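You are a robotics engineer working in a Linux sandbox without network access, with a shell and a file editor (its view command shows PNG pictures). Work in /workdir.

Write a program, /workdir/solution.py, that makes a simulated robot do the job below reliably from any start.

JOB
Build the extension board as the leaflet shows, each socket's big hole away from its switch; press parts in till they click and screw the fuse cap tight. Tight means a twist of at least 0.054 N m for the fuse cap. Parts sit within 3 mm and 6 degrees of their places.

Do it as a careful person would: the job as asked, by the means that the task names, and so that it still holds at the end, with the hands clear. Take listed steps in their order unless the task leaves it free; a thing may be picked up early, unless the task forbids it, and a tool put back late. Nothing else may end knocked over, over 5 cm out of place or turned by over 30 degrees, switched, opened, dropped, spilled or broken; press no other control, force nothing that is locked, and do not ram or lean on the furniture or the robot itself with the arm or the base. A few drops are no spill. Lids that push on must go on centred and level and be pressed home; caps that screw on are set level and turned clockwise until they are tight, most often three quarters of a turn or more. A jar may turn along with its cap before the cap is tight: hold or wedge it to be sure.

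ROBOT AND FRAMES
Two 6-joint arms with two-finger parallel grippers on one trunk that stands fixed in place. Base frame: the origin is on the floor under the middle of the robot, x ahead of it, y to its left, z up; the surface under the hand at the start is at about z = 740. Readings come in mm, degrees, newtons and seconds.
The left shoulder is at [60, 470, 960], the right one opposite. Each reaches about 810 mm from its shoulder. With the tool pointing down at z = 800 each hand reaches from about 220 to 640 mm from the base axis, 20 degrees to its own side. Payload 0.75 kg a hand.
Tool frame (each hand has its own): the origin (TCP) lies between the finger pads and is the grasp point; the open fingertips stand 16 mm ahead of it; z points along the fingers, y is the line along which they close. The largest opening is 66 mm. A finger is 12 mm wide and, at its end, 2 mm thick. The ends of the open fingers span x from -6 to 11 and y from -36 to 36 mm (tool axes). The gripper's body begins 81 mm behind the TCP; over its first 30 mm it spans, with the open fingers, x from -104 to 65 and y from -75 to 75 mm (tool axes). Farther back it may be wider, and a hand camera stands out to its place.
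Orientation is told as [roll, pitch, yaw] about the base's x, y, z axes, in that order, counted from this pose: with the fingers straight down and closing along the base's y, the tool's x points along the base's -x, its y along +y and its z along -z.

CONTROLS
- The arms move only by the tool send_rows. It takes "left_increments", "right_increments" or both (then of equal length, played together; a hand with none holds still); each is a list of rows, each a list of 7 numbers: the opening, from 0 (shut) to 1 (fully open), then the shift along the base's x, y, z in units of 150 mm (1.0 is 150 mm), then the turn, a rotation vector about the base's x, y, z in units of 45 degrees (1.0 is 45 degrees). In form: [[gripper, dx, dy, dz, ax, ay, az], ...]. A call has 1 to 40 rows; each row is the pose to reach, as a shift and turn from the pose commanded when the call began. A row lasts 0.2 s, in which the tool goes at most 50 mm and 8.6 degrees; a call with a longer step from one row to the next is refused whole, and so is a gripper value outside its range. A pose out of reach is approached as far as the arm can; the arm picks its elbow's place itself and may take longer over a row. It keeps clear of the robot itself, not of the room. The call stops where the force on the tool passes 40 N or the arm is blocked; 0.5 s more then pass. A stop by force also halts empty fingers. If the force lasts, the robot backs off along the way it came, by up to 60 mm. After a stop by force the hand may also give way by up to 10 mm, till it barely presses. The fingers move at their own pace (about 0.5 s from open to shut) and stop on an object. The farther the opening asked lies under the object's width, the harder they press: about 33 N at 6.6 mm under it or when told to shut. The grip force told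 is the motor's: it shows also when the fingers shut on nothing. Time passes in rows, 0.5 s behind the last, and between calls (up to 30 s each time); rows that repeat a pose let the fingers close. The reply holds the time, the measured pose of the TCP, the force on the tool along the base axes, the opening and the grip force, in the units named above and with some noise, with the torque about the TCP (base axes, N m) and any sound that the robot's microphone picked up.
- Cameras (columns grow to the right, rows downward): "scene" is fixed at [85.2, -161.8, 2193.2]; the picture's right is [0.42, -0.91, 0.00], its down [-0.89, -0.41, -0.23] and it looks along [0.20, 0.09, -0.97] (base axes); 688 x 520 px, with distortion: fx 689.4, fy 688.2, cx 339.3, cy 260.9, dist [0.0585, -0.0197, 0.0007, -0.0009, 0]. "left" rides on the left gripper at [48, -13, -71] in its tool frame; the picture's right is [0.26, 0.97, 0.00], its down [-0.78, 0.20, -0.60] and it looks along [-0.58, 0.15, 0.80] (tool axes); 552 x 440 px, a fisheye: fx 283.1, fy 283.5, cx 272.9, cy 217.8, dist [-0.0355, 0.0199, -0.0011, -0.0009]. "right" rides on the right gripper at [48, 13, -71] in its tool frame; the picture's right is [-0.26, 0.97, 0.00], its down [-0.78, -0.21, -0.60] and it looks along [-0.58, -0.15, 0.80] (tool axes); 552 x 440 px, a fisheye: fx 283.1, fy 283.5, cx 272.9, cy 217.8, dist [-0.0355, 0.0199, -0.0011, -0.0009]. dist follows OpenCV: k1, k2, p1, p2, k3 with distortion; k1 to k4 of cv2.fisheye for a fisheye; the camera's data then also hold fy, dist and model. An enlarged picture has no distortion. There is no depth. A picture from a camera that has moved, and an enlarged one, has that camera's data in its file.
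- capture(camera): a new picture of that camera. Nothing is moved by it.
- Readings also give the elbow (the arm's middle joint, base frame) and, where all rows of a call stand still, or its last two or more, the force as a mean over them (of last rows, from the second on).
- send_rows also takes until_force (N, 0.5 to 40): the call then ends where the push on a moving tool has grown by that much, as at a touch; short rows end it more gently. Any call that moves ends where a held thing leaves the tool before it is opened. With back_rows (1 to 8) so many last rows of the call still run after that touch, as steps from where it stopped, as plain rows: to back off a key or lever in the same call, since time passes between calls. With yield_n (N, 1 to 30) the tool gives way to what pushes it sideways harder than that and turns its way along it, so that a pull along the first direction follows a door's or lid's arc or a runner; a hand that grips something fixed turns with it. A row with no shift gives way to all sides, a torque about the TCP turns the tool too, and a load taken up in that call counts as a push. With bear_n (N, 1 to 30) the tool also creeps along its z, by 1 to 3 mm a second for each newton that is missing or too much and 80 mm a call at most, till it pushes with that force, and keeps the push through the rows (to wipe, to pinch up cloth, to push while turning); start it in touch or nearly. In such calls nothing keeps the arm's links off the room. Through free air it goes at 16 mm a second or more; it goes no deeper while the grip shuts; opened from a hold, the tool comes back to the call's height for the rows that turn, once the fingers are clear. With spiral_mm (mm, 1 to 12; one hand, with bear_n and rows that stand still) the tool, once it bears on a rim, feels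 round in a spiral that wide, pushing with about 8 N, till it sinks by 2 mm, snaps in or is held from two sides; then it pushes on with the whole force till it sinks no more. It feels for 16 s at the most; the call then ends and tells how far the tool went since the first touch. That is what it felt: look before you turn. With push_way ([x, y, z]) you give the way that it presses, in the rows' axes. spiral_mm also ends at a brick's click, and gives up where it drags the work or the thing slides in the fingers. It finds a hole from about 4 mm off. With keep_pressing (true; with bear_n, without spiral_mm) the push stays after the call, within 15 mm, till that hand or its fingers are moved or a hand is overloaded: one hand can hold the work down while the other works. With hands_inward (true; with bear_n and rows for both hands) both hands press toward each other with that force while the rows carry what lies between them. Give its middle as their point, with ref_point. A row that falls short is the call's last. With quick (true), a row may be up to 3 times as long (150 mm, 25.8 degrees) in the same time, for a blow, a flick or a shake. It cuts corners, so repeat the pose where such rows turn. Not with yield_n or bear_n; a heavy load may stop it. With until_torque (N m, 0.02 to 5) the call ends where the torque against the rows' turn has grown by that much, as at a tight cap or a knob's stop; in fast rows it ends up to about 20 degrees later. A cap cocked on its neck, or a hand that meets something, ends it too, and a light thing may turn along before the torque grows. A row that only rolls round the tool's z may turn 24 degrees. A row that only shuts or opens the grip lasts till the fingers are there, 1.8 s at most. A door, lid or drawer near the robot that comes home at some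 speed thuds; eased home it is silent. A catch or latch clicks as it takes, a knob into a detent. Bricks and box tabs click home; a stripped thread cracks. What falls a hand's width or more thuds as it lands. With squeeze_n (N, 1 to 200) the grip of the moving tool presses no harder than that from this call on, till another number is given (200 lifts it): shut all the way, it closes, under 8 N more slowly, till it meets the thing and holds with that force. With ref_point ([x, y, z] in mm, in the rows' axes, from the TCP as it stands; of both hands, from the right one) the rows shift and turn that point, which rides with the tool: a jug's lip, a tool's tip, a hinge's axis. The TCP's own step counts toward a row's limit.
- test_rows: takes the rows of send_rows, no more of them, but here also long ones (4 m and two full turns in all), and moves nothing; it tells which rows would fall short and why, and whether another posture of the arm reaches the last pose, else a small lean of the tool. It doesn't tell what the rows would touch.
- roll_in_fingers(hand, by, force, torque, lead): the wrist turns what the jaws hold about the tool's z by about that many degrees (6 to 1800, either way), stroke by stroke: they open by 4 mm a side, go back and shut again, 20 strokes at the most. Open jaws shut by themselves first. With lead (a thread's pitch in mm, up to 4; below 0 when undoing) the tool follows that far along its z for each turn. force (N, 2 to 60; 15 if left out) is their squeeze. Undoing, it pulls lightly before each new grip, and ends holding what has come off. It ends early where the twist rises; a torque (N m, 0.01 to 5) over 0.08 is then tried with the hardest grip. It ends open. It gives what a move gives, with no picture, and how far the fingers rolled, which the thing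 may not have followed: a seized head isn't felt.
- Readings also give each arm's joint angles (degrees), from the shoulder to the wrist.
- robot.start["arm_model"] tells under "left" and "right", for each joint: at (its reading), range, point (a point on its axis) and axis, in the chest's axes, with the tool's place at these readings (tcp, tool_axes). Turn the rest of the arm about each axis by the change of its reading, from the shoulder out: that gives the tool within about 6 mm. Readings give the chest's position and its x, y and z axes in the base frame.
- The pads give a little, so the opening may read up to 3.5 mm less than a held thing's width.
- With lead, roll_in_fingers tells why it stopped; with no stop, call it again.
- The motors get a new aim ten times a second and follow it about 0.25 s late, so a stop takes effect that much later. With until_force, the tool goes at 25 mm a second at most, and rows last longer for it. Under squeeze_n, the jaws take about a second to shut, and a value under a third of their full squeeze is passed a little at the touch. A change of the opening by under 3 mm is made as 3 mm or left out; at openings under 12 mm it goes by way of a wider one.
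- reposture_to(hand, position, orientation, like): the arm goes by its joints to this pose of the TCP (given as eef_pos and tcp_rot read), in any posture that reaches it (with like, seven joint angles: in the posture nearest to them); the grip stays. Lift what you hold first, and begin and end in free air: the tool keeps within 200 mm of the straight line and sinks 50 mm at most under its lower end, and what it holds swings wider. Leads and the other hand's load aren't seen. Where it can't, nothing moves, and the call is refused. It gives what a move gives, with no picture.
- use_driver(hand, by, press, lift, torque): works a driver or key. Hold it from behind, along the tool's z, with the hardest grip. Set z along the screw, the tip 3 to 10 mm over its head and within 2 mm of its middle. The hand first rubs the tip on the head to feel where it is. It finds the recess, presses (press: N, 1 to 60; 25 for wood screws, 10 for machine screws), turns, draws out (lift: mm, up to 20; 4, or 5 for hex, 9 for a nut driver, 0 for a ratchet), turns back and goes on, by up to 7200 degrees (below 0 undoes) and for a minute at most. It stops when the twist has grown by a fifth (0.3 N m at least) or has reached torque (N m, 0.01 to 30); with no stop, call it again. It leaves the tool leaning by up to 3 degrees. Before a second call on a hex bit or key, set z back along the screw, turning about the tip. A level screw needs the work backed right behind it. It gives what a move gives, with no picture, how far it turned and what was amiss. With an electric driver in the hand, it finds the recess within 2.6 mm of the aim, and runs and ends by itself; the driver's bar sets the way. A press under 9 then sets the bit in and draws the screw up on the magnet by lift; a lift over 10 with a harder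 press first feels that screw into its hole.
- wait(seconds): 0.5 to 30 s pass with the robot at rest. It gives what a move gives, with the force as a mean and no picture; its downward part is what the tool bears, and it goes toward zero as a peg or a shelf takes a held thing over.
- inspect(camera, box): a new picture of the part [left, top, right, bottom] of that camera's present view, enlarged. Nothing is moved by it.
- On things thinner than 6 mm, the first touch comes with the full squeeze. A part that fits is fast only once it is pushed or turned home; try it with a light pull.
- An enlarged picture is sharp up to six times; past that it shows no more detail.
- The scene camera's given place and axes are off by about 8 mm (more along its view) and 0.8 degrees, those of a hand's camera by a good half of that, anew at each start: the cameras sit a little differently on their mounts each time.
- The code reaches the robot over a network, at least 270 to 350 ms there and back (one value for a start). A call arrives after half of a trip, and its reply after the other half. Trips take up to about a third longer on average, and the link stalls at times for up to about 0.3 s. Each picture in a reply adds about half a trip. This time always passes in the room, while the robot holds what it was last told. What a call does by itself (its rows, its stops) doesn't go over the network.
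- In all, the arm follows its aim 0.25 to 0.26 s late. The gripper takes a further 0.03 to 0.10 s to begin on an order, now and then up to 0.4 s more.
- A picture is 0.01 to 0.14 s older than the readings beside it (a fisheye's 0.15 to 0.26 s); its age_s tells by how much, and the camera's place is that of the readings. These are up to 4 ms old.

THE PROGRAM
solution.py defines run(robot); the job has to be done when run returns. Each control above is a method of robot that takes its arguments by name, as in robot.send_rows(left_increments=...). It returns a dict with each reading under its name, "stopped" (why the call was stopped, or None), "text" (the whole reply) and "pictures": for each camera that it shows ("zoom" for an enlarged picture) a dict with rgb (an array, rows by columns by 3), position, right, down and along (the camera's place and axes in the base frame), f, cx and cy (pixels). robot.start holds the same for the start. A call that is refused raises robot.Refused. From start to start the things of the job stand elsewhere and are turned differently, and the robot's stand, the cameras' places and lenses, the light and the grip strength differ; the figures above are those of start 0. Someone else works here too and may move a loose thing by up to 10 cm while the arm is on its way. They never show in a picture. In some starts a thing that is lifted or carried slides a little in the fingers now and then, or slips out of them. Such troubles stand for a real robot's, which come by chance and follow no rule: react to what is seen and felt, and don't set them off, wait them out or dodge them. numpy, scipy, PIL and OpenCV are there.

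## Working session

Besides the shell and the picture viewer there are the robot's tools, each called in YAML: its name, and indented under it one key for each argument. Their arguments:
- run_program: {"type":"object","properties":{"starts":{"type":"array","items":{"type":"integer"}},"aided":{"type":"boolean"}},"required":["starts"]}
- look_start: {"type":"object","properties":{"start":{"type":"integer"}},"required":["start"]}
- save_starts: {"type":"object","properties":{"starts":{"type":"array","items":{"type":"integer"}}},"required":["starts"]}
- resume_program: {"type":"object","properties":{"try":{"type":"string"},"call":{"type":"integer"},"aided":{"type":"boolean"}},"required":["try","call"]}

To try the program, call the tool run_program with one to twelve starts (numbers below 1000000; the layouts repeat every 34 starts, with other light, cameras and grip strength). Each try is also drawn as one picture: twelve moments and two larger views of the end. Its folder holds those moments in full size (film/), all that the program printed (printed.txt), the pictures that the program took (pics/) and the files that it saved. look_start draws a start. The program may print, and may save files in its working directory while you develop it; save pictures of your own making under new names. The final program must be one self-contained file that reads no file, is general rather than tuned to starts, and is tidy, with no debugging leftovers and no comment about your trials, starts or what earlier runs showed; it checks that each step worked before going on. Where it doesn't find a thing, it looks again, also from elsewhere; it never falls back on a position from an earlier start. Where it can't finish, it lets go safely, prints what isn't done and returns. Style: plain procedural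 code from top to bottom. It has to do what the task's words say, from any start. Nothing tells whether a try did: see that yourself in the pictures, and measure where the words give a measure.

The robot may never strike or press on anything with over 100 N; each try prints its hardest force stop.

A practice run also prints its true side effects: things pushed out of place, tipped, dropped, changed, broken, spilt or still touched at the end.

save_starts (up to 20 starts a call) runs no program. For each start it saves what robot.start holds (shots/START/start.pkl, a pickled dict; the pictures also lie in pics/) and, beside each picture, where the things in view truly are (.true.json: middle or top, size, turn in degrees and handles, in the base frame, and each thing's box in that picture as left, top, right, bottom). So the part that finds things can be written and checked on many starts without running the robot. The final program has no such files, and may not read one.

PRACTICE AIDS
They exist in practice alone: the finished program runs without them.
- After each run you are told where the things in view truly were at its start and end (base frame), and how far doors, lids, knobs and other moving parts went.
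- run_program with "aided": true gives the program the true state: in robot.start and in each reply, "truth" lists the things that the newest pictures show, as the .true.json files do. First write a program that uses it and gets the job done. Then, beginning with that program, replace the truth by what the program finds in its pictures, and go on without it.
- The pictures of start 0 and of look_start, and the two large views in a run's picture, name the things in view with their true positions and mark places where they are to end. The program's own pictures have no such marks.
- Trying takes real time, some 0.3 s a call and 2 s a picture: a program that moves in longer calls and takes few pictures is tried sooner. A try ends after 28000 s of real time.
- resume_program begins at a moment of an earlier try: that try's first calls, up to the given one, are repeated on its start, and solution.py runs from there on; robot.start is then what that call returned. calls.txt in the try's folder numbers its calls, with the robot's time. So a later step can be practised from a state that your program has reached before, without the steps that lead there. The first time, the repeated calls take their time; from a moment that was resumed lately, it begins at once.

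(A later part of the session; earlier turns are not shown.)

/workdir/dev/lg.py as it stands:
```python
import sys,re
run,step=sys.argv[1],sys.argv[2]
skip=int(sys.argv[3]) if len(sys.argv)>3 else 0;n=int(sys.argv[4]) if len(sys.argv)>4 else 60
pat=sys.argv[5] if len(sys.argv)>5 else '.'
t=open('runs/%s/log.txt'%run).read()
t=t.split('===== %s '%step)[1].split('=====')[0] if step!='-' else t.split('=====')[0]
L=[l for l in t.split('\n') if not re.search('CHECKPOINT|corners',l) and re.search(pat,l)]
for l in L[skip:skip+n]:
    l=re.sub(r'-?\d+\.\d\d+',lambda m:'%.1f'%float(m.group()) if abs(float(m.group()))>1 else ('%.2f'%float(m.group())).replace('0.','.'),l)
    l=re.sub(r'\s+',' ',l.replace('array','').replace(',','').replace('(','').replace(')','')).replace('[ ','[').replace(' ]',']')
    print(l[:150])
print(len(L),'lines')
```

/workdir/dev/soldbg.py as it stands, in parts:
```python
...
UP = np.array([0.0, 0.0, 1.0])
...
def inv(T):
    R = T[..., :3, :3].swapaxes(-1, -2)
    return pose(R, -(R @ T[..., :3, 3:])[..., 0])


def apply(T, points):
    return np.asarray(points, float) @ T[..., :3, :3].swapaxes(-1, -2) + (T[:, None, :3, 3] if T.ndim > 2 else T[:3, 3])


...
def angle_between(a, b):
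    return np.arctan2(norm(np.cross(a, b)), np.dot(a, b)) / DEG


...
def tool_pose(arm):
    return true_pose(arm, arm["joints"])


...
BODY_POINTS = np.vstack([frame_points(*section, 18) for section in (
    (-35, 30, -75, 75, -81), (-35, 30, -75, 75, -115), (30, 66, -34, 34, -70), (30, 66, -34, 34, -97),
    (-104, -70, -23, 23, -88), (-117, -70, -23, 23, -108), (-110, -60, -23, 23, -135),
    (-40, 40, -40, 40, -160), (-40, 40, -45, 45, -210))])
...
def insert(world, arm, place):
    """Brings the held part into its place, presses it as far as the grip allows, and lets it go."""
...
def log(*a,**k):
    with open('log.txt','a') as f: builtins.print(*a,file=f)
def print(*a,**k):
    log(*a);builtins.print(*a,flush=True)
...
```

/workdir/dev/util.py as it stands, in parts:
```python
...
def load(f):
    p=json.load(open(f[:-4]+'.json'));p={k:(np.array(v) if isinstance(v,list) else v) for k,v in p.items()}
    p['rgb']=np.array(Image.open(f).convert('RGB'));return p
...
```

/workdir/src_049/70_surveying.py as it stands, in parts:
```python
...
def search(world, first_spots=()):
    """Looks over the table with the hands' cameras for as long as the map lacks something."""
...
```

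run_program:
  starts: [76,79,80,81,85,86,87,88,89,90,91,92]
  aided: false

```text
start 76: the program ran to its end; ended at 4851 s after 1966 calls; force stops 0; side effects: none; picture: runs/077_start76/film.png
truly, at the start (base frame, mm): board shell middle [449.0, 159.0, 757.0], turned 87.0 degrees; earth rail middle [355.0, 379.0, 748.0], turned 86.0 degrees; neutral rail middle [309.0, 444.0, 748.0], turned -89.0 degrees; live rail middle [248.0, 433.0, 748.0], turned -89.0 degrees; cartridge fuse middle [569.0, 101.0, 760.0], turned -107.0 degrees; surge guard middle [387.0, -277.0, 748.0], turned -150.0 degrees; grid frame middle [651.0, 450.0, 746.0], turned -17.0 degrees; socket module middle [262.0, 228.0, 754.0], turned -89.0 degrees; switch module middle [491.0, -36.0, 751.0], turned -130.0 degrees; socket module middle [333.0, 137.0, 754.0], turned -76.0 degrees; switch module middle [274.0, -316.0, 751.0], turned -89.0 degrees; socket module middle [609.0, -23.0, 754.0], turned -5.0 degrees; switch module middle [546.0, -102.0, 751.0], turned -86.0 degrees; socket module middle [324.0, -7.0, 754.0], turned 46.0 degrees; switch module middle [310.0, -181.0, 751.0], turned 55.0 degrees; charging module middle [278.0, -110.0, 751.0], turned 170.0 degrees
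truly, at the end (base frame, mm): board shell middle [457.0, 158.0, 757.0], turned 88.0 degrees; earth rail middle [431.0, 178.0, 754.0], turned 88.0 degrees; neutral rail middle [458.0, 177.0, 754.0], turned -92.0 degrees; live rail middle [485.0, 177.0, 754.0], turned 88.0 degrees; cartridge fuse middle [483.0, 43.0, 796.0], turned -49.0 degrees; surge guard middle [453.0, 50.0, 754.0], turned 89.0 degrees; grid frame middle [457.0, 158.0, 775.0], turned 88.0 degrees; socket module middle [435.0, 206.0, 778.0], turned 87.0 degrees; switch module middle [490.0, 257.0, 778.0], turned -93.0 degrees; socket module middle [433.0, 154.0, 778.0], turned 88.0 degrees; switch module middle [485.0, 101.0, 778.0], turned 88.0 degrees; socket module middle [436.0, 258.0, 778.0], turned 87.0 degrees; switch module middle [489.0, 205.0, 778.0], turned 87.0 degrees; socket module middle [431.0, 102.0, 778.0], turned 88.0 degrees; switch module middle [487.0, 153.0, 778.0], turned 87.0 degrees; charging module middle [430.0, 52.0, 778.0], turned -91.0 degrees
Setback: the live rail has slipped out of the fingers.
Setback: the switch has slid in the fingers.
Setback: the cap doesn't come into a good grip.
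Setback: the cap doesn't come into a good grip.
Setback: the cap doesn't come into a good grip.
Setback: the cap doesn't come into a good grip.
Setback: the cap doesn't come into a good grip.
Setback: the cap doesn't come into a good grip.
Setback: the cap doesn't come into a good grip.
Setback: the cap doesn't come into a good grip.
Not done: cap.

start 79: the program ran to its end; ended at 3200 s after 1687 calls; force stops 0; side effects: none; picture: runs/077_start79/film.png
truly, at the start (base frame, mm): board shell middle [444.0, 120.0, 757.0], turned -89.0 degrees; earth rail middle [537.0, 340.0, 748.0], turned -162.0 degrees; neutral rail middle [316.0, 474.0, 748.0], turned -91.0 degrees; live rail middle [237.0, 361.0, 748.0], turned -97.0 degrees; cartridge fuse middle [547.0, 78.0, 760.0], turned -90.0 degrees; surge guard middle [314.0, -264.0, 748.0], turned 151.0 degrees; grid frame middle [493.0, 514.0, 746.0], turned -25.0 degrees; socket module middle [326.0, 266.0, 754.0], turned 167.0 degrees; switch module middle [247.0, -280.0, 751.0], turned 158.0 degrees; socket module middle [270.0, 157.0, 754.0], turned 114.0 degrees; switch module middle [385.0, -369.0, 751.0], turned -87.0 degrees; socket module middle [255.0, 45.0, 754.0], turned -116.0 degrees; switch module middle [379.0, -429.0, 751.0], turned 7.0 degrees; socket module middle [336.0, 41.0, 754.0], turned -46.0 degrees; switch module middle [250.0, -213.0, 751.0], turned 41.0 degrees; charging module middle [329.0, -177.0, 751.0], turned 61.0 degrees
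truly, at the end (base frame, mm): board shell middle [443.0, 114.0, 757.0], turned -89.0 degrees; earth rail middle [470.0, 95.0, 754.0], turned 91.0 degrees; neutral rail middle [444.0, 94.0, 754.0], turned -89.0 degrees; live rail middle [417.0, 94.0, 754.0], turned -89.0 degrees; cartridge fuse middle [410.0, 227.0, 796.0], turned 120.0 degrees; surge guard middle [441.0, 222.0, 754.0], turned 92.0 degrees; grid frame middle [443.0, 114.0, 775.0], turned -89.0 degrees; socket module middle [468.0, 67.0, 778.0], turned -90.0 degrees; switch module middle [413.0, 118.0, 778.0], turned -89.0 degrees; socket module middle [467.0, 119.0, 778.0], turned -89.0 degrees; switch module middle [412.0, 170.0, 778.0], turned 91.0 degrees; socket module middle [466.0, 171.0, 778.0], turned -89.0 degrees; switch module middle [414.0, 66.0, 778.0], turned -88.0 degrees; socket module middle [469.0, 15.0, 778.0], turned -89.0 degrees; switch module middle [415.0, 14.0, 778.0], turned 90.0 degrees; charging module middle [465.0, 221.0, 778.0], turned 90.0 degrees
Setback: the surge guard isn't where it was.
Setback: the frame has slipped out of the fingers.
Setback: the cover doesn't go in.
Setback: the cover doesn't go in.
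Setback: the cover doesn't go in.
Setback: the cover doesn't go in.
The extension board is built and its fuse cap is tight.

start 80: the program ran to its end; ended at 3391 s after 1827 calls; force stops 0; side effects: none; picture: runs/077_start80/film.png
truly, at the start (base frame, mm): board shell middle [396.0, 15.0, 757.0], turned -88.0 degrees; earth rail middle [360.0, 379.0, 748.0], turned -105.0 degrees; neutral rail middle [256.0, 400.0, 748.0], turned 88.0 degrees; live rail middle [306.0, 380.0, 748.0], turned -90.0 degrees; cartridge fuse middle [492.0, 15.0, 760.0], turned -96.0 degrees; surge guard middle [244.0, -447.0, 748.0], turned 87.0 degrees; grid frame middle [507.0, 354.0, 746.0], turned 108.0 degrees; socket module middle [305.0, 218.0, 754.0], turned 159.0 degrees; switch module middle [294.0, -162.0, 751.0], turned 21.0 degrees; socket module middle [221.0, 225.0, 754.0], turned 172.0 degrees; switch module middle [229.0, -228.0, 751.0], turned -138.0 degrees; socket module middle [270.0, -95.0, 754.0], turned -11.0 degrees; switch module middle [224.0, -304.0, 751.0], turned -102.0 degrees; socket module middle [267.0, 108.0, 754.0], turned -155.0 degrees; switch module middle [338.0, -402.0, 751.0], turned 40.0 degrees; charging module middle [254.0, -28.0, 751.0], turned 96.0 degrees
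truly, at the end (base frame, mm): board shell middle [406.0, 10.0, 757.0], turned -90.0 degrees; earth rail middle [433.0, -11.0, 754.0], turned 90.0 degrees; neutral rail middle [406.0, -11.0, 754.0], turned -90.0 degrees; live rail middle [378.0, -11.0, 754.0], turned 90.0 degrees; cartridge fuse middle [495.0, -3.0, 759.0], turned 177.0 degrees; grid frame middle [406.0, 10.0, 775.0], turned -90.0 degrees; socket module middle [429.0, 66.0, 778.0], turned -89.0 degrees; switch module middle [375.0, 66.0, 778.0], turned -89.0 degrees; socket module middle [430.0, -90.0, 778.0], turned -90.0 degrees; switch module middle [376.0, -38.0, 778.0], turned -89.0 degrees; socket module middle [430.0, -38.0, 778.0], turned -89.0 degrees; switch module middle [376.0, -90.0, 778.0], turned 89.0 degrees; socket module middle [429.0, 14.0, 778.0], turned -90.0 degrees; switch module middle [375.0, 14.0, 778.0], turned 89.0 degrees; charging module middle [429.0, 116.0, 778.0], turned 89.0 degrees; pilot lamp middle [375.0, 96.0, 779.0], turned 12.0 degrees
Setback: the holder has slid in the fingers.
Setback: the fingers don't get down round the lamp.
Setback: the lamp has slid in the fingers.
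Setback: the fuse doesn't go in.
Setback: the fuse doesn't go in.
Setback: the fuse doesn't go in.
Setback: the fuse doesn't go in.
Setback: the fuse doesn't go in.
Setback: the fuse doesn't go in.
Setback: the fuse doesn't go in.
Setback: the fuse doesn't go in.
Not done: fuse, cap.

start 81: the program ran to its end; ended at 2514 s after 1242 calls; force stops 0; side effects: none; picture: runs/077_start81/film.png
truly, at the start (base frame, mm): board shell middle [445.0, 57.0, 757.0], turned -91.0 degrees; earth rail middle [369.0, 437.0, 748.0], turned 93.0 degrees; neutral rail middle [312.0, 446.0, 748.0], turned 80.0 degrees; live rail middle [243.0, 396.0, 748.0], turned -90.0 degrees; surge guard middle [276.0, -333.0, 748.0], turned 137.0 degrees; grid frame middle [527.0, 412.0, 746.0], turned -94.0 degrees; socket module middle [313.0, 229.0, 754.0], turned -14.0 degrees; switch module middle [412.0, -248.0, 751.0], turned 15.0 degrees; socket module middle [342.0, 125.0, 754.0], turned -76.0 degrees; switch module middle [277.0, -429.0, 751.0], turned -77.0 degrees; socket module middle [271.0, 116.0, 754.0], turned 160.0 degrees; switch module middle [343.0, -248.0, 751.0], turned 179.0 degrees; socket module middle [370.0, -127.0, 754.0], turned 7.0 degrees; switch module middle [411.0, -352.0, 751.0], turned -134.0 degrees; charging module middle [321.0, 25.0, 751.0], turned 20.0 degrees; pilot lamp middle [420.0, 231.0, 747.0], turned -63.0 degrees
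truly, at the end (base frame, mm): board shell middle [447.0, 56.0, 757.0], turned -90.0 degrees; earth rail middle [474.0, 36.0, 754.0], turned -90.0 degrees; neutral rail middle [447.0, 36.0, 754.0], turned 90.0 degrees; live rail middle [420.0, 36.0, 754.0], turned 90.0 degrees; surge guard middle [448.0, 164.0, 754.0], turned 91.0 degrees; grid frame middle [447.0, 56.0, 775.0], turned -90.0 degrees; socket module middle [471.0, 60.0, 778.0], turned -90.0 degrees; switch module middle [417.0, 8.0, 778.0], turned -89.0 degrees; socket module middle [471.0, -44.0, 778.0], turned -90.0 degrees; switch module middle [417.0, -44.0, 778.0], turned -89.0 degrees; socket module middle [471.0, 112.0, 778.0], turned -90.0 degrees; switch module middle [417.0, 60.0, 778.0], turned -89.0 degrees; socket module middle [471.0, 8.0, 778.0], turned -90.0 degrees; switch module middle [417.0, 112.0, 778.0], turned 89.0 degrees; charging module middle [472.0, 162.0, 778.0], turned 89.0 degrees; pilot lamp middle [418.0, 142.0, 779.0], turned 0.0 degrees
Setback: the live rail isn't where it was.
Setback: the cover doesn't go in.
The extension board is built and its fuse cap is tight.

start 85: the program ran to its end; ended at 1217 s after 440 calls; force stops 0; side effects: none; picture: runs/077_start85/film.png
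truly, at the start (base frame, mm): board shell middle [503.0, 178.0, 757.0], turned -90.0 degrees; earth rail middle [441.0, 541.0, 748.0], turned -97.0 degrees; neutral rail middle [372.0, 463.0, 748.0], turned -98.0 degrees; live rail middle [286.0, 486.0, 748.0], turned -96.0 degrees; surge guard middle [657.0, 66.0, 748.0], turned 29.0 degrees; grid frame middle [632.0, 537.0, 746.0], turned -18.0 degrees; socket module middle [565.0, 389.0, 754.0], turned 172.0 degrees; switch module middle [514.0, -314.0, 751.0], turned -28.0 degrees; socket module middle [448.0, 372.0, 754.0], turned 73.0 degrees; switch module middle [404.0, 68.0, 751.0], turned -160.0 degrees; socket module middle [325.0, 137.0, 754.0], turned -44.0 degrees; switch module middle [457.0, -186.0, 751.0], turned -12.0 degrees; socket module middle [372.0, -187.0, 754.0], turned 153.0 degrees; switch module middle [310.0, -126.0, 751.0], turned 16.0 degrees; charging module middle [367.0, -75.0, 751.0], turned -143.0 degrees; pilot lamp middle [398.0, 195.0, 747.0], turned 107.0 degrees
truly, at the end (base frame, mm): board shell middle [507.0, 188.0, 757.0], turned -90.0 degrees; earth rail middle [441.0, 541.0, 748.0], turned -97.0 degrees; neutral rail middle [510.0, 154.0, 768.0], turned 90.0 degrees; live rail middle [480.0, 167.0, 754.0], turned -90.0 degrees; surge guard middle [493.0, 420.0, 748.0], turned -31.0 degrees; grid frame middle [632.0, 537.0, 746.0], turned -18.0 degrees; socket module middle [565.0, 389.0, 754.0], turned 172.0 degrees; switch module middle [514.0, -314.0, 751.0], turned -28.0 degrees; socket module middle [448.0, 372.0, 754.0], turned 73.0 degrees; switch module middle [404.0, 68.0, 751.0], turned -160.0 degrees; socket module middle [325.0, 137.0, 754.0],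 turned -44.0 degrees; switch module middle [457.0, -186.0, 751.0], turned -12.0 degrees; socket module middle [372.0, -187.0, 754.0], turned 153.0 degrees; switch module middle [310.0, -126.0, 751.0], turned 16.0 degrees; charging module middle [367.0, -75.0, 751.0], turned -143.0 degrees; pilot lamp middle [398.0, 195.0, 747.0], turned 107.0 degrees
Setback: the neutral rail isn't where it was.
Setback: the neutral rail lies outside its place.
Setback: the neutral rail doesn't go in.
Setback: no hand can get at the neutral rail.
Setback: the neutral rail isn't where it was.
Setback: the neutral rail isn't where it was.
Setback: the fingers haven't shut on the neutral rail.
Setback: the neutral rail isn't where it was.
Not done: neutral rail, earth rail, surge guard, frame, charger, socket, socket, socket, socket, switch, switch, switch, switch, holder, lamp, cover, fuse, cap.

start 86: the program ran to its end; ended at 2427 s after 963 calls; force stops 0; side effects: none; picture: runs/077_start86/film.png
truly, at the start (base frame, mm): board shell middle [435.0, 130.0, 757.0], turned -90.0 degrees; earth rail middle [409.0, 421.0, 748.0], turned 70.0 degrees; neutral rail middle [315.0, 432.0, 748.0], turned -89.0 degrees; live rail middle [268.0, 491.0, 748.0], turned -86.0 degrees; cartridge fuse middle [607.0, 128.0, 760.0], turned -66.0 degrees; surge guard middle [253.0, -198.0, 748.0], turned 23.0 degrees; grid frame middle [572.0, 458.0, 746.0], turned -109.0 degrees; socket module middle [267.0, 237.0, 754.0], turned 85.0 degrees; switch module middle [404.0, -153.0, 751.0], turned 158.0 degrees; socket module middle [301.0, 143.0, 754.0], turned -2.0 degrees; switch module middle [634.0, 41.0, 751.0], turned -117.0 degrees; socket module middle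 [258.0, -26.0, 754.0], turned -6.0 degrees; switch module middle [526.0, -28.0, 751.0], turned 96.0 degrees; socket module middle [342.0, 247.0, 754.0], turned -91.0 degrees; switch module middle [338.0, -130.0, 751.0], turned 135.0 degrees; charging module middle [344.0, 46.0, 751.0], turned 180.0 degrees
truly, at the end (base frame, mm): board shell middle [439.0, 126.0, 757.0], turned -89.0 degrees; earth rail middle [467.0, 106.0, 754.0], turned -89.0 degrees; neutral rail middle [440.0, 106.0, 754.0], turned 91.0 degrees; live rail middle [413.0, 106.0, 754.0], turned -89.0 degrees; surge guard middle [438.0, 234.0, 754.0], turned -89.0 degrees; grid frame middle [439.0, 126.0, 775.0], turned -89.0 degrees; socket module middle [464.0, 78.0, 778.0], turned -90.0 degrees; switch module middle [408.0, 181.0, 778.0], turned 90.0 degrees; socket module middle [463.0, 130.0, 778.0], turned -89.0 degrees; switch module middle [411.0, 25.0, 778.0], turned 90.0 degrees; socket module middle [462.0, 182.0, 778.0], turned -89.0 degrees; switch module middle [410.0, 77.0, 778.0], turned -88.0 degrees; socket module middle [465.0, 26.0, 778.0], turned -90.0 degrees; switch module middle [409.0, 129.0, 778.0], turned -88.0 degrees; charging module middle [462.0, 232.0, 778.0], turned 90.0 degrees; pilot lamp middle [408.0, 211.0, 779.0], turned -166.0 degrees
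The extension board is built and its fuse cap is tight.

start 87: the program ran to its end; ended at 1992 s after 904 calls; force stops 1, the hardest at 42 N; side effects: none; picture: runs/077_start87/film.png
truly, at the start (base frame, mm): board shell middle [438.0, 19.0, 757.0], turned -91.0 degrees; earth rail middle [411.0, 366.0, 748.0], turned -92.0 degrees; neutral rail middle [319.0, 328.0, 748.0], turned -104.0 degrees; live rail middle [260.0, 265.0, 748.0], turned -87.0 degrees; cartridge fuse middle [536.0, -38.0, 760.0], turned -94.0 degrees; surge guard middle [361.0, -393.0, 748.0], turned 41.0 degrees; grid frame middle [566.0, 339.0, 746.0], turned 84.0 degrees; socket module middle [331.0, 147.0, 754.0], turned -94.0 degrees; switch module middle [243.0, -32.0, 751.0], turned 169.0 degrees; socket module middle [339.0, 58.0, 754.0], turned 5.0 degrees; switch module middle [607.0, 17.0, 751.0], turned -149.0 degrees; socket module middle [321.0, -33.0, 754.0], turned 123.0 degrees; switch module middle [360.0, -485.0, 751.0], turned 116.0 degrees; socket module middle [377.0, -165.0, 754.0], turned -178.0 degrees; switch module middle [256.0, -263.0, 751.0], turned -28.0 degrees; charging module middle [304.0, -192.0, 751.0], turned -65.0 degrees
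truly, at the end (base frame, mm): board shell middle [439.0, 25.0, 757.0], turned -90.0 degrees; earth rail middle [466.0, 5.0, 754.0], turned 89.0 degrees; neutral rail middle [439.0, 5.0, 754.0], turned 89.0 degrees; live rail middle [412.0, 6.0, 754.0], turned 90.0 degrees; surge guard middle [440.0, 133.0, 754.0], turned 90.0 degrees; grid frame middle [439.0, 25.0, 775.0], turned -90.0 degrees; socket module middle [463.0, 29.0, 778.0], turned -90.0 degrees; switch module middle [409.0, 29.0, 778.0], turned -89.0 degrees; socket module middle [464.0, 81.0, 778.0], turned -91.0 degrees; switch module middle [409.0, -75.0, 778.0], turned 89.0 degrees; socket module middle [463.0, -75.0, 778.0], turned -90.0 degrees; switch module middle [410.0, 81.0, 778.0], turned -89.0 degrees; socket module middle [463.0, -23.0, 778.0], turned -90.0 degrees; switch module middle [409.0, -23.0, 778.0], turned -89.0 degrees; charging module middle [464.0, 131.0, 778.0], turned 89.0 degrees; pilot lamp middle [410.0, 111.0, 779.0], turned 16.0 degrees
Setback: the fingers don't get down round the earth rail.
Setback: the holder has slid in the fingers.
The extension board is built and its fuse cap is tight.

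start 88: the program ran to its end; ended at 2022 s after 929 calls; force stops 1, the hardest at 42 N; side effects: none; picture: runs/077_start88/film.png
truly, at the start (base frame, mm): board shell middle [444.0, 45.0, 757.0], turned -95.0 degrees; earth rail middle [425.0, 328.0, 748.0], turned -69.0 degrees; neutral rail middle [325.0, 348.0, 748.0], turned -100.0 degrees; live rail middle [256.0, 412.0, 748.0], turned 93.0 degrees; cartridge fuse middle [589.0, -62.0, 760.0], turned -83.0 degrees; surge guard middle [284.0, -407.0, 748.0], turned -48.0 degrees; grid frame middle [650.0, 294.0, 746.0], turned 9.0 degrees; socket module middle [276.0, 169.0, 754.0], turned 135.0 degrees; switch module middle [269.0, -188.0, 751.0], turned 7.0 degrees; socket module middle [307.0, -2.0, 754.0], turned 70.0 degrees; switch module middle [592.0, -239.0, 751.0], turned -56.0 degrees; socket module middle [380.0, -157.0, 754.0], turned 155.0 degrees; switch module middle [600.0, -131.0, 751.0], turned 87.0 degrees; socket module middle [308.0, -251.0, 754.0], turned -69.0 degrees; switch module middle [354.0, -315.0, 751.0], turned -92.0 degrees; charging module middle [269.0, -85.0, 751.0], turned -90.0 degrees
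truly, at the end (base frame, mm): board shell middle [455.0, 51.0, 757.0], turned -95.0 degrees; earth rail middle [481.0, 28.0, 754.0], turned 85.0 degrees; neutral rail middle [454.0, 30.0, 754.0], turned 85.0 degrees; live rail middle [427.0, 32.0, 754.0], turned -95.0 degrees; cartridge fuse middle [591.0, -60.0, 760.0], turned -83.0 degrees; grid frame middle [455.0, 51.0, 775.0], turned -95.0 degrees; socket module middle [484.0, 104.0, 778.0], turned -94.0 degrees; switch module middle [421.0, 5.0, 778.0], turned 84.0 degrees; socket module middle [479.0, 53.0, 778.0], turned -95.0 degrees; switch module middle [425.0, 57.0, 778.0], turned 85.0 degrees; socket module middle [475.0, 1.0, 778.0], turned -95.0 degrees; switch module middle [417.0, -47.0, 778.0], turned -94.0 degrees; socket module middle [471.0, -51.0, 778.0], turned -95.0 degrees; switch module middle [430.0, 109.0, 778.0], turned -95.0 degrees; charging module middle [488.0, 154.0, 778.0], turned 85.0 degrees; pilot lamp middle [432.0, 139.0, 779.0], turned -5.0 degrees
Setback: the fingers don't get down round the frame.
Setback: the arm can't tilt the switch into its place.
Setback: the arm can't tilt the fuse into its place.
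Setback: the arm can't tilt the fuse into its place.
Setback: the arm can't tilt the fuse into its place.
Setback: the arm can't tilt the fuse into its place.
Setback: the arm can't tilt the fuse into its place.
Setback: the arm can't tilt the fuse into its place.
Setback: the arm can't tilt the fuse into its place.
Setback: the arm can't tilt the fuse into its place.
Not done: fuse, cap.

start 89: the program ran to its end; ended at 2743 s after 1221 calls; force stops 0; side effects: none; picture: runs/077_start89/film.png
truly, at the start (base frame, mm): board shell middle [444.0, 163.0, 757.0], turned -88.0 degrees; earth rail middle [375.0, 490.0, 748.0], turned -90.0 degrees; neutral rail middle [330.0, 457.0, 748.0], turned 92.0 degrees; live rail middle [257.0, 516.0, 748.0], turned 83.0 degrees; cartridge fuse middle [563.0, 191.0, 760.0], turned -108.0 degrees; surge guard middle [299.0, -54.0, 748.0], turned 110.0 degrees; grid frame middle [520.0, 486.0, 746.0], turned 58.0 degrees; socket module middle [261.0, 323.0, 754.0], turned -65.0 degrees; switch module middle [558.0, 58.0, 751.0], turned 137.0 degrees; socket module middle [299.0, 242.0, 754.0], turned -120.0 degrees; switch module middle [380.0, -64.0, 751.0], turned -149.0 degrees; socket module middle [263.0, 157.0, 754.0], turned -61.0 degrees; switch module middle [441.0, -25.0, 751.0], turned 128.0 degrees; socket module middle [252.0, 23.0, 754.0], turned -65.0 degrees; switch module middle [240.0, -67.0, 751.0], turned -130.0 degrees; charging module middle [297.0, -121.0, 751.0], turned -10.0 degrees
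truly, at the end (base frame, mm): board shell middle [452.0, 174.0, 757.0], turned -86.0 degrees; earth rail middle [481.0, 156.0, 754.0], turned -86.0 degrees; neutral rail middle [454.0, 154.0, 754.0], turned 94.0 degrees; live rail middle [427.0, 152.0, 754.0], turned -86.0 degrees; cartridge fuse middle [414.0, 284.0, 796.0], turned -147.0 degrees; surge guard middle [444.0, 282.0, 754.0], turned -85.0 degrees; grid frame middle [452.0, 174.0, 775.0], turned -86.0 degrees; socket module middle [484.0, 76.0, 778.0], turned -85.0 degrees; switch module middle [430.0, 72.0, 778.0], turned 94.0 degrees; socket module middle [480.0, 128.0, 778.0], turned -86.0 degrees; switch module middle [426.0, 124.0, 778.0], turned 93.0 degrees; socket module middle [476.0, 180.0, 778.0], turned -85.0 degrees; switch module middle [422.0, 176.0, 778.0], turned -87.0 degrees; socket module middle [472.0, 232.0, 778.0], turned -86.0 degrees; switch module middle [418.0, 227.0, 778.0], turned -86.0 degrees; charging module middle [468.0, 281.0, 778.0], turned 95.0 degrees
Setback: the left camera's views of the shell don't agree.
Setback: the charger has slid in the fingers.
Setback: the charger has slid in the fingers.
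Setback: the socket has slid in the fingers.
Setback: the switch has slid in the fingers.
The extension board is built and its fuse cap is tight.

start 90: the program ran to its end; ended at 2162 s after 998 calls; force stops 0; side effects: none; picture: runs/077_start90/film.png
truly, at the start (base frame, mm): board shell middle [439.0, 207.0, 757.0], turned -90.0 degrees; earth rail middle [437.0, 529.0, 748.0], turned 104.0 degrees; neutral rail middle [369.0, 470.0, 748.0], turned -84.0 degrees; live rail middle [303.0, 587.0, 748.0], turned 85.0 degrees; surge guard middle [607.0, -88.0, 748.0], turned -169.0 degrees; grid frame middle [624.0, 533.0, 746.0], turned 102.0 degrees; socket module middle [268.0, 406.0, 754.0], turned 177.0 degrees; switch module middle [319.0, -131.0, 751.0], turned 140.0 degrees; socket module middle [311.0, 246.0, 754.0], turned 12.0 degrees; switch module middle [611.0, -6.0, 751.0], turned -73.0 degrees; socket module middle [304.0, 152.0, 754.0], turned 97.0 degrees; switch module middle [322.0, -218.0, 751.0], turned 139.0 degrees; socket module middle [315.0, -9.0, 754.0], turned 47.0 degrees; switch module middle [258.0, -122.0, 751.0], turned 12.0 degrees; charging module middle [245.0, -41.0, 751.0], turned -27.0 degrees; pilot lamp middle [385.0, 25.0, 747.0], turned -3.0 degrees
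truly, at the end (base frame, mm): board shell middle [442.0, 205.0, 757.0], turned -90.0 degrees; earth rail middle [469.0, 185.0, 754.0], turned -90.0 degrees; neutral rail middle [442.0, 185.0, 754.0], turned -90.0 degrees; live rail middle [415.0, 186.0, 754.0], turned -90.0 degrees; grid frame middle [442.0, 205.0, 775.0], turned -90.0 degrees; socket module middle [465.0, 105.0, 778.0], turned -91.0 degrees; switch module middle [412.0, 209.0, 778.0], turned -91.0 degrees; socket module middle [465.0, 157.0, 778.0], turned -90.0 degrees; switch module middle [411.0, 105.0, 778.0], turned 89.0 degrees; socket module middle [466.0, 261.0, 778.0], turned -90.0 degrees; switch module middle [412.0, 261.0, 778.0], turned -90.0 degrees; socket module middle [466.0, 209.0, 778.0], turned -90.0 degrees; switch module middle [411.0, 157.0, 778.0], turned 89.0 degrees; charging module middle [466.0, 311.0, 778.0], turned -90.0 degrees; pilot lamp middle [412.0, 291.0, 779.0], turned 122.0 degrees; fuse holder middle [412.0, 318.0, 782.0], turned 99.0 degrees
Setback: the switch has slid in the fingers.
Setback: the holder has slid in the fingers.
The extension board is built and its fuse cap is tight.

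start 91: the program did not end by itself; ended at 258 s after 74 calls; force stops 0; side effects: none; picture: runs/077_start91/film.png
truly, at the start (base frame, mm): board shell middle [420.0, 108.0, 757.0], turned -92.0 degrees; earth rail middle [423.0, 486.0, 748.0], turned -96.0 degrees; neutral rail middle [319.0, 497.0, 748.0], turned -84.0 degrees; live rail middle [248.0, 402.0, 748.0], turned -79.0 degrees; cartridge fuse middle [549.0, 95.0, 760.0], turned -101.0 degrees; surge guard middle [578.0, -18.0, 748.0], turned 101.0 degrees; grid frame middle [560.0, 429.0, 746.0], turned -96.0 degrees; socket module middle [429.0, 324.0, 754.0], turned -177.0 degrees; switch module middle [297.0, 269.0, 751.0], turned -88.0 degrees; socket module middle [250.0, 176.0, 754.0], turned -78.0 degrees; switch module middle [412.0, -184.0, 751.0], turned -84.0 degrees; socket module middle [246.0, 95.0, 754.0], turned -16.0 degrees; switch module middle [303.0, -374.0, 751.0], turned 18.0 degrees; socket module middle [284.0, -87.0, 754.0], turned 109.0 degrees; switch module middle [329.0, -169.0, 751.0], turned -57.0 degrees; charging module middle [284.0, -260.0, 751.0], turned -65.0 degrees
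truly, at the end (base frame, mm): board shell middle [420.0, 108.0, 757.0], turned -92.0 degrees; earth rail middle [423.0, 486.0, 748.0], turned -96.0 degrees; neutral rail middle [319.0, 497.0, 748.0], turned -84.0 degrees; live rail middle [248.0, 402.0, 748.0], turned -79.0 degrees; cartridge fuse middle [549.0, 95.0, 760.0], turned -101.0 degrees; surge guard middle [578.0, -18.0, 748.0], turned 101.0 degrees; grid frame middle [560.0, 429.0, 746.0], turned -96.0 degrees; socket module middle [429.0, 324.0, 754.0], turned -177.0 degrees; switch module middle [297.0, 269.0, 751.0], turned -88.0 degrees; socket module middle [250.0, 176.0, 754.0], turned -78.0 degrees; switch module middle [412.0, -184.0, 751.0], turned -84.0 degrees; socket module middle [246.0, 95.0, 754.0], turned -16.0 degrees; switch module middle [303.0, -374.0, 751.0], turned 18.0 degrees; socket module middle [284.0, -87.0, 754.0], turned 109.0 degrees; switch module middle [329.0, -169.0, 751.0], turned -57.0 degrees; charging module middle [284.0, -260.0, 751.0], turned -65.0 degrees

start 92: the program ran to its end; ended at 2390 s after 996 calls; force stops 0; side effects: none; picture: runs/077_start92/film.png
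truly, at the start (base frame, mm): board shell middle [461.0, 238.0, 757.0], turned 88.0 degrees; earth rail middle [435.0, 520.0, 748.0], turned -96.0 degrees; neutral rail middle [377.0, 536.0, 748.0], turned 78.0 degrees; live rail middle [280.0, 472.0, 748.0], turned -90.0 degrees; surge guard middle [284.0, -215.0, 748.0], turned 3.0 degrees; grid frame middle [703.0, 516.0, 746.0], turned -152.0 degrees; socket module middle [335.0, 159.0, 754.0], turned -13.0 degrees; switch module middle [594.0, -37.0, 751.0], turned 32.0 degrees; socket module middle [620.0, 318.0, 754.0], turned -19.0 degrees; switch module middle [517.0, -185.0, 751.0], turned 142.0 degrees; socket module middle [295.0, -48.0, 754.0], turned -83.0 degrees; switch module middle [358.0, -327.0, 751.0], turned -132.0 degrees; socket module middle [315.0, 79.0, 754.0], turned -170.0 degrees; switch module middle [461.0, -263.0, 751.0], turned -114.0 degrees; charging module middle [346.0, 22.0, 751.0], turned 83.0 degrees; pilot lamp middle [298.0, 258.0, 747.0], turned 131.0 degrees
truly, at the end (base frame, mm): board shell middle [455.0, 244.0, 757.0], turned 84.0 degrees; earth rail middle [430.0, 267.0, 754.0], turned -96.0 degrees; neutral rail middle [457.0, 264.0, 754.0], turned -96.0 degrees; live rail middle [484.0, 261.0, 754.0], turned -96.0 degrees; grid frame middle [455.0, 244.0, 775.0], turned 84.0 degrees; socket module middle [426.0, 191.0, 778.0], turned 84.0 degrees; switch module middle [496.0, 340.0, 778.0], turned 85.0 degrees; socket module middle [442.0, 346.0, 778.0], turned 85.0 degrees; switch module middle [479.0, 185.0, 778.0], turned 83.0 degrees; socket module middle [436.0, 294.0, 778.0], turned 84.0 degrees; switch module middle [485.0, 237.0, 778.0], turned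 -97.0 degrees; socket module middle [431.0, 243.0, 778.0], turned 84.0 degrees; switch module middle [490.0, 289.0, 778.0], turned -95.0 degrees; charging module middle [420.0, 141.0, 778.0], turned 83.0 degrees; pilot lamp middle [476.0, 155.0, 779.0], turned 175.0 degrees; fuse holder middle [473.0, 128.0, 782.0], turned -155.0 degrees
Setback: the surge guard isn't where it was.
The extension board is built and its fuse cap is tight.
```

```bash
cd /workdir; ls runs/077_start91 | head -50 | tr '\n' ' '; cat runs/077_start91/printed.txt; tail -8 runs/077_start91/log.txt | cut -c1-220; tail -4 runs/077_start91/calls.txt; ls -la --time-style=full-iso runs/077_start91 | sort -k7 | tail -8; free -m; dmesg 2>/dev/null | tail -5
```

```text
calls.txt ck_cal.pkl film film.png log.txt o001.jpg o002.jpg o003.jpg o004.jpg o005.jpg o006.jpg o007.jpg o008.jpg o009.jpg o010.jpg o011.jpg o012.jpg o013.jpg o014.jpg o015.jpg o016.jpg o017.jpg o018.jpg o019.jpg o020.jpg o021.jpg o022.jpg p001.pkl p002.pkl p003.pkl p004.pkl p005.pkl p006.pkl p007.pkl p008.pkl p009.pkl p010.pkl p011.pkl p012.pkl p013.pkl p014.pkl p015.pkl p016.pkl p017.pkl p018.pkl p019.pkl p020.pkl p021.pkl p022.pkl pics [55] view right [31. 66. 32. 60. 85. 63.] 0.95 [4. 0. 1. 2. 1. 1. 1.] #18
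[57] view right [ 78.  20.  77. -21.  60.  85.] 0.82 [4. 0. 1. 2. 1. 1. 1. 1.] #19
[59] view right [ 81.  60.  30. -44.  84. -97.] 0.85 [4. 0. 1. 2. 1. 1. 1. 1. 1.] #20
[61] view right [  34.   42.   41.   27.   85. -125.] 0.87 [4. 0. 1. 2. 1. 1. 1. 1. 1. 5.] #21
[64] view right [ 45.  33.  95.  64.  26. 112.] 0.86 [5. 0. 1. 2. 1. 1. 1. 1. 1. 5. 0.] #22
[64] errors [ 0.55  0.07 -0.18 -0.97 -0.27 -2.65 -9.4  10.42  0.1  -0.19 -0.04 -3.15 -1.46  0.51 -0.2   0.03 -0.03] [0.11 0.2  0.08 0.03 0.04 0.51 1.   0.85 0.83 0.13 0.13 0.36 0.5  0.6  0.06 0.05 0.49] 
CHECKPOINT cal 74
[74] ===== 0 live rail 
71 256.0 s inspect
72 256.5 s inspect
73 257.1 s inspect
74 257.6 s inspect
-rw-r--r--   1 agent agent  107097 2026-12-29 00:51:08.878014942 +0000 p021.pkl
-rw-r--r--   1 agent agent   60950 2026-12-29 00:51:18.324872522 +0000 o022.jpg
-rw-r--r--   1 agent agent  112042 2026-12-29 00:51:18.330578190 +0000 p022.pkl
drwxr-xr-x   2 agent agent    4096 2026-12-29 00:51:32.886812847 +0000 pics
-rw-r--r--   1 agent agent 2703712 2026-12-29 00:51:36.263744760 +0000 ck_cal.pkl
-rw-r--r--   1 agent agent    2602 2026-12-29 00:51:36.267065004 +0000 log.txt
drwxr-xr-x   2 agent agent    4096 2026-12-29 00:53:23.407739949 +0000 film
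drwxr-xr-x   4 agent agent    4096 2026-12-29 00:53:24.171739914 +0000 .
               total        used        free      shared  buff/cache   available
Mem:            3984         433        2687          13        1159        3551
Swap:              0           0           0
```

```bash
cd /workdir; python3 dev/lg.py 077_start79 16 0 400 'in\?|TRIES|Setback|lowered|plan|at grasp|above \[|lifted' | cut -c1-130 | head -64
```

```text
[823] plan cover right True 2.1 56.8 66 [533.9 -257.4 740.] [471.6 113.7 791.0] tilts [35 35] 
[833] at grasp [0.5 1.2 .55 .17 -.27 .04] [-2.4 -1. 2.4] 
[851] above [-.27 -.27 14.1 .08 .02 .15] 
[853] lowered [-2.8 1.0 14.0 .16 .52 .19] 
[857] in? 15.0 [-3.4 -1.8 13.2 .39 0.7 .21] 
[862] lifted .88 .47 #212
[878] above [.23 -.88 13.5 .23 -.35 .21] 
[880] lowered [-1.7 -.58 13.4 -.02 .35 0.2] 
[884] in? 14.3 [-1.5 -3.9 13.1 -0.2 .51 .21] 
[889] lifted 0.9 .42 #219
[905] above [-.84 -.31 14.6 .06 -.14 .09] 
[907] lowered [-2.9 .41 13.7 0.3 .56 .09] 
[911] in? 15.2 [-3.6 -2.0 13.3 .47 .73 .28] 
[916] lifted .89 .45 #226
[932] above [-.51 -0.4 13.6 .14 -.07 -.12] 
[935] lowered [-2.2 .32 13.5 .22 .53 -.04] 
[939] in? 15.0 [-2.1 -2.7 13.2 .36 0.7 .04] 
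[944] lifted 0.9 .22 #233
[959] above [-.19 -.19 13.6 .02 .18 -0.] 
[961] lowered [-1.5 .49 13.5 .19 .59 -.08] 
[965] in? 14.0 [-1.9 -2.1 13.0 .04 .47 -.13] 
[970] lifted .93 .35 #240
Setback: the cover doesn't go in.
[993] plan cover right True 2.2 56.8 66 [534.9 -252.6 740.] [472.3 114.2 790.7] tilts [35 35] 
[1002] at grasp [-.42 1.4 0.4 -.12 -.09 .06] [-3.6 -0.7 2.2] 
[1020] above [-.59 -.58 15.0 0. -.05 .14] 
[1022] lowered [-1.7 .01 13.8 .08 .45 .13] 
[1026] in? 14.3 [-2.0 -3.0 13.4 0.1 0.4 .28] 
[1031] lifted .93 .36 #251
[1047] above [1.3 .48 15.1 -.04 -.12 -.11] 
[1049] lowered [-.89 1.1 13.5 -.04 .37 .01] 
[1053] in? 14.3 [-1.4 -1.6 12.9 -0.3 .52 .13] 
[1058] lifted .92 .38 #258
[1074] above [1.1 1.4 13.0 -.09 -.08 -.27] 
[1077] lowered [.63 2.5 10.6 .38 0.4 .09] 
[1081] in? 12.1 [.18 -0.5 10.4 .49 -.59 -.04] 
[1086] lifted .85 .23 #265
[1099] above [-.11 .44 14.0 .11 0.1 .06] 
[1101] lowered [-1.6 1.2 13.7 .19 .91 -.03] 
[1105] in? 14.4 [-1.9 -1.5 13.2 .37 .41 .12] 
[1110] lifted .74 .53 #272
[1125] above [.59 -.12 14.2 -.26 .02 .03] 
[1128] lowered [-1.1 1.8 12.6 -.17 .62 -.09] 
[1132] in? 13.6 [-1.3 -1.2 12.5 -0.2 .45 .04] 
[1137] lifted .89 .26 #279
Setback: the cover doesn't go in.
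[1160] plan cover right True 2.2 56.8 66 [535.8 -252.5 740.] [471.9 114.0 790.5] tilts [35 35] 
[1171] at grasp [.26 1.6 .42 -.27 -.04 0.1] [-4. -0.9 2.5] 
[1190] above [-.04 -.07 14.8 -.08 -.09 .09] 
[1192] lowered [-1.5 1.0 13.6 -.17 .61 -.01] 
[1196] in? 14.4 [-2.0 -2.3 13.2 .03 .52 .07] 
[1201] lifted .92 .32 #290
[1217] above [1.2 1.2 13.7 -.04 -0.2 -.21] 
[1220] lowered [-.94 1.8 13.0 .03 .69 -0.1] 
[1224] in? 14.2 [-1.4 -1.4 12.7 .14 .65 -.04] 
[1229] lifted 0.9 .26 #297
[1243] above [.07 .24 13.8 -.04 .03 .33] 
[1245] lowered [-.19 2.4 12.3 -.11 .33 0.] 
[1249] in? 12.8 [-1. -.56 12.0 -.07 .35 .02] 
[1254] lifted .91 0.3 #304
[1270] above [-1.2 -1.5 17.4 .08 .23 .19] 
[1272] lowered [-2.3 -.59 13.4 .07 .72 .34] 
[1276] in? 14.8 [-2.9 -3.3 13.1 .24 .73 .42] 
[1281] lifted .92 .33 #311
```

```bash
cd /workdir; python3 dev/lg.py 077_start79 16 0 36 '.' | cut -c1-130; python3 dev/lg.py 077_start81 16 0 400 'in\?|TRIES|Setback|lowered|plan|at grasp|above \[|lifted' | cut -c1-130 | head -34
```

```text
cover 
[823] plan cover right True 2.1 56.8 66 [533.9 -257.4 740.] [471.6 113.7 791.0] tilts [35 35] 
[829] look cover 0.9 [-.42 4.7 .13 -.03 .04 .12] #204
[833] at grasp [0.5 1.2 .55 .17 -.27 .04] [-2.4 -1. 2.4] 
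[834] shut 55.8 56.8 [1.1 1.3 .66 -.04 -.27 .13] [-4.1 -0.6 3.1] 
[836] in hand cover [.82 .87 .81] [-.44 .43 -.99 .36 -.12 .19] #205
[836] aside [0 0 40] 2.7 
[841] in hand cover [.75 0.8 .76] [-.35 .44 -.85 .31 .07 .25] #206
[841] board .89 [.18 -.37 -.12 0.1 .12 -.02] #207
[847] in hand cover [.41 0.8 .76] [-.24 .44 -.52 .35 2.0 .25] #208
[847] board .87 [.05 -.04 -.54 -.05 -.11 .09] #209
[851] above [-.27 -.27 14.1 .08 .02 .15] 
[853] lowered [-2.8 1.0 14.0 .16 .52 .19] 
[857] in hand cover [.59 .77 0.7] [-.03 0.8 -.39 .28 2.2 .25] #210
[857] board .92 [.37 .48 .43 -.01 .17 -.03] #211
[857] in? 15.0 [-3.4 -1.8 13.2 .39 0.7 .21] 
[862] lifted .88 .47 #212
[862] aside [-80 40 10] 2.6 
[867] in hand cover [.59 .81 .75] [-.32 .63 -.65 0.3 1.9 .14] #213
[867] board .86 [.11 .06 -.46 -.01 -.25 -.08] #214
[873] in hand cover [.27 .76 .71] [.43 1.1 -.24 -.02 3.2 .01] #215
[873] board .88 [-0. -.39 .33 .17 .03 .05] #216
[878] above [.23 -.88 13.5 .23 -.35 .21] 
[880] lowered [-1.7 -.58 13.4 -.02 .35 0.2] 
[884] in hand cover [.49 .82 .76] [0.1 .47 -.44 0.1 3.3 .12] #217
[884] board .86 [-.17 .28 .04 -.05 -.02 -0.] #218
[884] in? 14.3 [-1.5 -3.9 13.1 -0.2 .51 .21] 
[889] lifted 0.9 .42 #219
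[889] aside [-40 0 70] 2.6 
[894] in hand cover [.68 .79 .77] [-.18 .62 -.78 -.05 3.2 -.01] #220
[894] board .83 [.11 .04 -.28 -.08 .03 .12] #221
[900] in hand cover [0.7 .77 .72] [-.29 .34 -0.5 .06 3.3 0.1] #222
[900] board .86 [-.07 -.14 .15 .06 -.15 -.04] #223
[905] above [-.84 -.31 14.6 .06 -.14 .09] 
[907] lowered [-2.9 .41 13.7 0.3 .56 .09] 
[911] in hand cover [.61 .76 .74] [.09 .63 -.49 .16 3.4 .04] #224
280 lines
[799] plan cover right True 0.6 56.8 66 [497. -331.6 740.] [420.1 57.3 790.8] tilts [20 20] 
[812] at grasp [-1.5 -.58 -.87 -.16 .49 -.35] [-2.9 -0.5 2.3] 
[829] above [-0.7 -.17 15.7 .01 -.06 .03] 
[832] lowered [-.77 .43 10.5 .01 .05 -.07] 
[836] in? 10.8 [-.37 .55 10.5 -.28 -.03 .02] 
[841] lifted .91 .25 #206
[855] above [-.32 .25 14.5 -0.2 .06 -.14] 
[858] lowered [-.43 .45 10.2 -0.2 .16 -.14] 
[862] in? 11.1 [-.35 .48 10.5 -.39 -.12 -.04] 
[867] lifted .88 .28 #213
[883] above [.61 -.11 15.1 -.14 -.22 -.17] 
[886] lowered [-.04 .12 11.9 -.24 0.1 .08] 
[890] in? 10.8 [-.33 .45 10.5 -.42 -0. -0.] 
[895] lifted .88 0.3 #220
[910] above [-.39 -.39 16.5 .19 0.1 .04] 
[912] lowered [-.41 .12 10.6 .19 0.1 -.06] 
[916] in? 11.6 [-.24 .21 10.9 -.12 .28 -.05] 
[921] lifted .86 .24 #227
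[937] above [-.47 -.32 18.3 .32 .08 .02] 
[939] lowered [-1.9 -.44 12.0 -.06 .62 .19] 
[943] in? 13.3 [-1.2 -.11 12.4 .14 .39 .07] 
[948] lifted .91 .88 #234
Setback: the cover doesn't go in.
[971] plan cover right True 0.5 56.8 66 [501.6 -337.9 741.1] [419.7 55.7 789.7] tilts [15 15] 
[980] at grasp [-1.8 .99 -.03 -0.2 0.5 0.1] [-1.4 0. 2.6] 
[999] above [-2.0 -2.0 16.3 .06 .04 .36] 
[1001] lowered [-3.5 -1.7 12.7 .15 .65 .44] 
[1005] in? 14.5 [-3.6 -1.4 13.0 .04 .71 .41] 
[1010] lifted .86 .86 #245
[1025] above [.94 -.11 14.1 -.06 -0.1 -.04] 
[1027] lowered [-.35 1.2 13.0 .14 .29 -0.2] 
[1031] in? 14.6 [-1.2 2.0 13. .45 .57 -0.4] 
[1036] lifted .88 .39 #252
[1052] above [.64 -0.2 14.1 -.09 -.15 -.19] 
```

```bash
cd /workdir; cp solution.py dev/soldbg.py; cat > dev/cov2.py <<'E'
import sys,glob,re,pickle
sys.path.insert(0,'/workdir/dev')
from soldbg import *
import builtins
for d in sys.argv[1:]:
    t=open(d+'/log.txt').read()
    if '===== 16' not in t: continue
    t=t.split('===== 16 ')[1].split('=====')[0].split('\n')
    last=None
    for i,l in enumerate(t):
        m=re.search(r'board .*#(\d+)',l)
        if m: last=int(m.group(1))
        if ' in? ' in l:
            P=pickle.load(open('%s/p%03d.pkl'%(d,last),'rb'))
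            arm=next(a for a in P['arms'].values() if a['held'])
            B=P['fits'][0];T=inv(B)@tool_pose(arm);C=T@arm['in hand']
            o=arm['opening']
            tips=np.array([(x,s*(o/2+y),16) for x in (-2.2,7.8) for y in (0,1.7) for s in (1,-1)])
            p=apply(T,tips);inner=p[:,1]>-20
            b=apply(T,BODY_POINTS)
            builtins.print(d[-2:],arm['hand'][0],'tilt %2.0f'%angle_between(-T[:3,2],UP),'tip %.1f'%p[inner,2].min(),'cov %.1f'%(C[2,3]-40),'body %.0f'%b[:,2].min(),arm['joints'].round(),'aim-q',(arm['aim']-arm['joints']).round(1),'F',arm['force'].round())
E
python3 dev/cov2.py runs/077_start* | awk '{c[$1]++; if (c[$1]<=5) print}'
```

```text
76 l tilt  0 tip 51.6 cov 8.2 body 138 [ -37.   45.   70.    1.   64. -125.] aim-q [-0.  -0.4  0.2 -0.5 -0.6  0.4] F [-1.  2.  5.]
79 r tilt 33 tip 58.1 cov 13.2 body 88 [ 52.  64.  37.  28.  54. 131.] aim-q [ 0.1 -0.  -0.3  0.5 -0.4 -0.4] F [-4. -6.  6.]
79 r tilt 32 tip 57.7 cov 13.1 body 92 [ 52.  64.  35.  27.  56. 132.] aim-q [-0.1  0.2 -1.   0.4  0.  -0. ] F [-6. -6.  5.]
79 r tilt 32 tip 57.9 cov 13.3 body 91 [ 52.  65.  34.  26.  56. 133.] aim-q [-0.1  0.3 -1.4  0.4  0.5 -0.1] F [ 1. -0.  4.]
79 r tilt 32 tip 57.7 cov 13.2 body 92 [ 52.  65.  34.  26.  57. 133.] aim-q [-0.1  0.3 -1.3  0.4  0.2 -0.4] F [-4. -8.  7.]
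79 r tilt 32 tip 57.3 cov 13.0 body 91 [ 52.  65.  34.  26.  56. 133.] aim-q [ 0.   0.1 -0.5  0.5  0.  -0.5] F [-3. -3.  5.]
80 r tilt  0 tip 51.5 cov 7.7 body 137 [ 58.  58.  44.  -4.  77. 150.] aim-q [-0.2 -0.3 -0.5 -0.2  0.  -0. ] F [0. 0. 4.]
81 r tilt 20 tip 54.2 cov 10.5 body 117 [ 52.  58.  46.  15.  59. 139.] aim-q [ 0.2 -0.4  0.2  0.4 -0.9 -0.3] F [-1. -1.  7.]
81 r tilt 20 tip 54.2 cov 10.5 body 116 [ 52.  57.  46.  15.  58. 139.] aim-q [ 0.3 -0.  -0.3  0.3 -0.6 -0.3] F [ 0. -1.  9.]
81 r tilt 21 tip 54.1 cov 10.5 body 115 [ 52.  57.  47.  16.  58. 138.] aim-q [ 0.3  0.1 -0.3  0.1 -0.8  0.1] F [-0. -3. 11.]
81 r tilt 21 tip 54.6 cov 10.9 body 115 [ 52.  56.  49.  16.  56. 138.] aim-q [ 0.2  0.1 -0.8  0.5 -0.1 -0.3] F [-3. -3.  5.]
81 r tilt 22 tip 56.1 cov 12.4 body 115 [ 52.  56.  50.  16.  55. 137.] aim-q [ 0.2  0.4 -0.9 -0.2 -0.1  0.3] F [ 2. -0. 13.]
86 l tilt  0 tip 51.1 cov 7.3 body 137 [-44.  38.  83.   1.  60.  48.] aim-q [-0.2 -0.3 -0.3 -0.4  0.   0.2] F [ 1. -0.  3.]
87 r tilt 10 tip 51.3 cov 7.1 body 136 [ 53.  58.  44.   3.  70. 140.] aim-q [-0.2 -0.9  0.7  0.4 -1.1 -0.4] F [-4. -6.  4.]
88 r tilt 20 tip 55.2 cov 10.9 body 118 [ 53.  59.  45.   8.  59. 143.] aim-q [-0.2 -0.1 -0.4  0.3 -0.6 -0.3] F [-4. -6.  8.]
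88 r tilt 20 tip 51.7 cov 7.3 body 114 [ 53.  59.  45.   9.  59. 143.] aim-q [-0.1 -0.4 -0.6  0.2 -0.  -0.2] F [-1. -0.  1.]
89 l tilt  1 tip 51.4 cov 7.4 body 138 [-41.  36.  87.   4.  57.  47.] aim-q [ 0.3 -0.3 -0.6 -0.2  0.4  0.4] F [ 1. -1.  1.]
90 l tilt  0 tip 52.0 cov 8.1 body 138 [-36.  29.  98.  -1.  51.  51.] aim-q [-0.2 -0.  -0.8  0.1  0.7 -0.1] F [ 2. -0.  2.]
92 l tilt 10 tip 51.5 cov 8.8 body 126 [-24.  37.  84. -12.  56.  81.] aim-q [ 0.1 -0.2 -0.2 -0.2  0.   0.1] F [ 0. -0.  3.]
```

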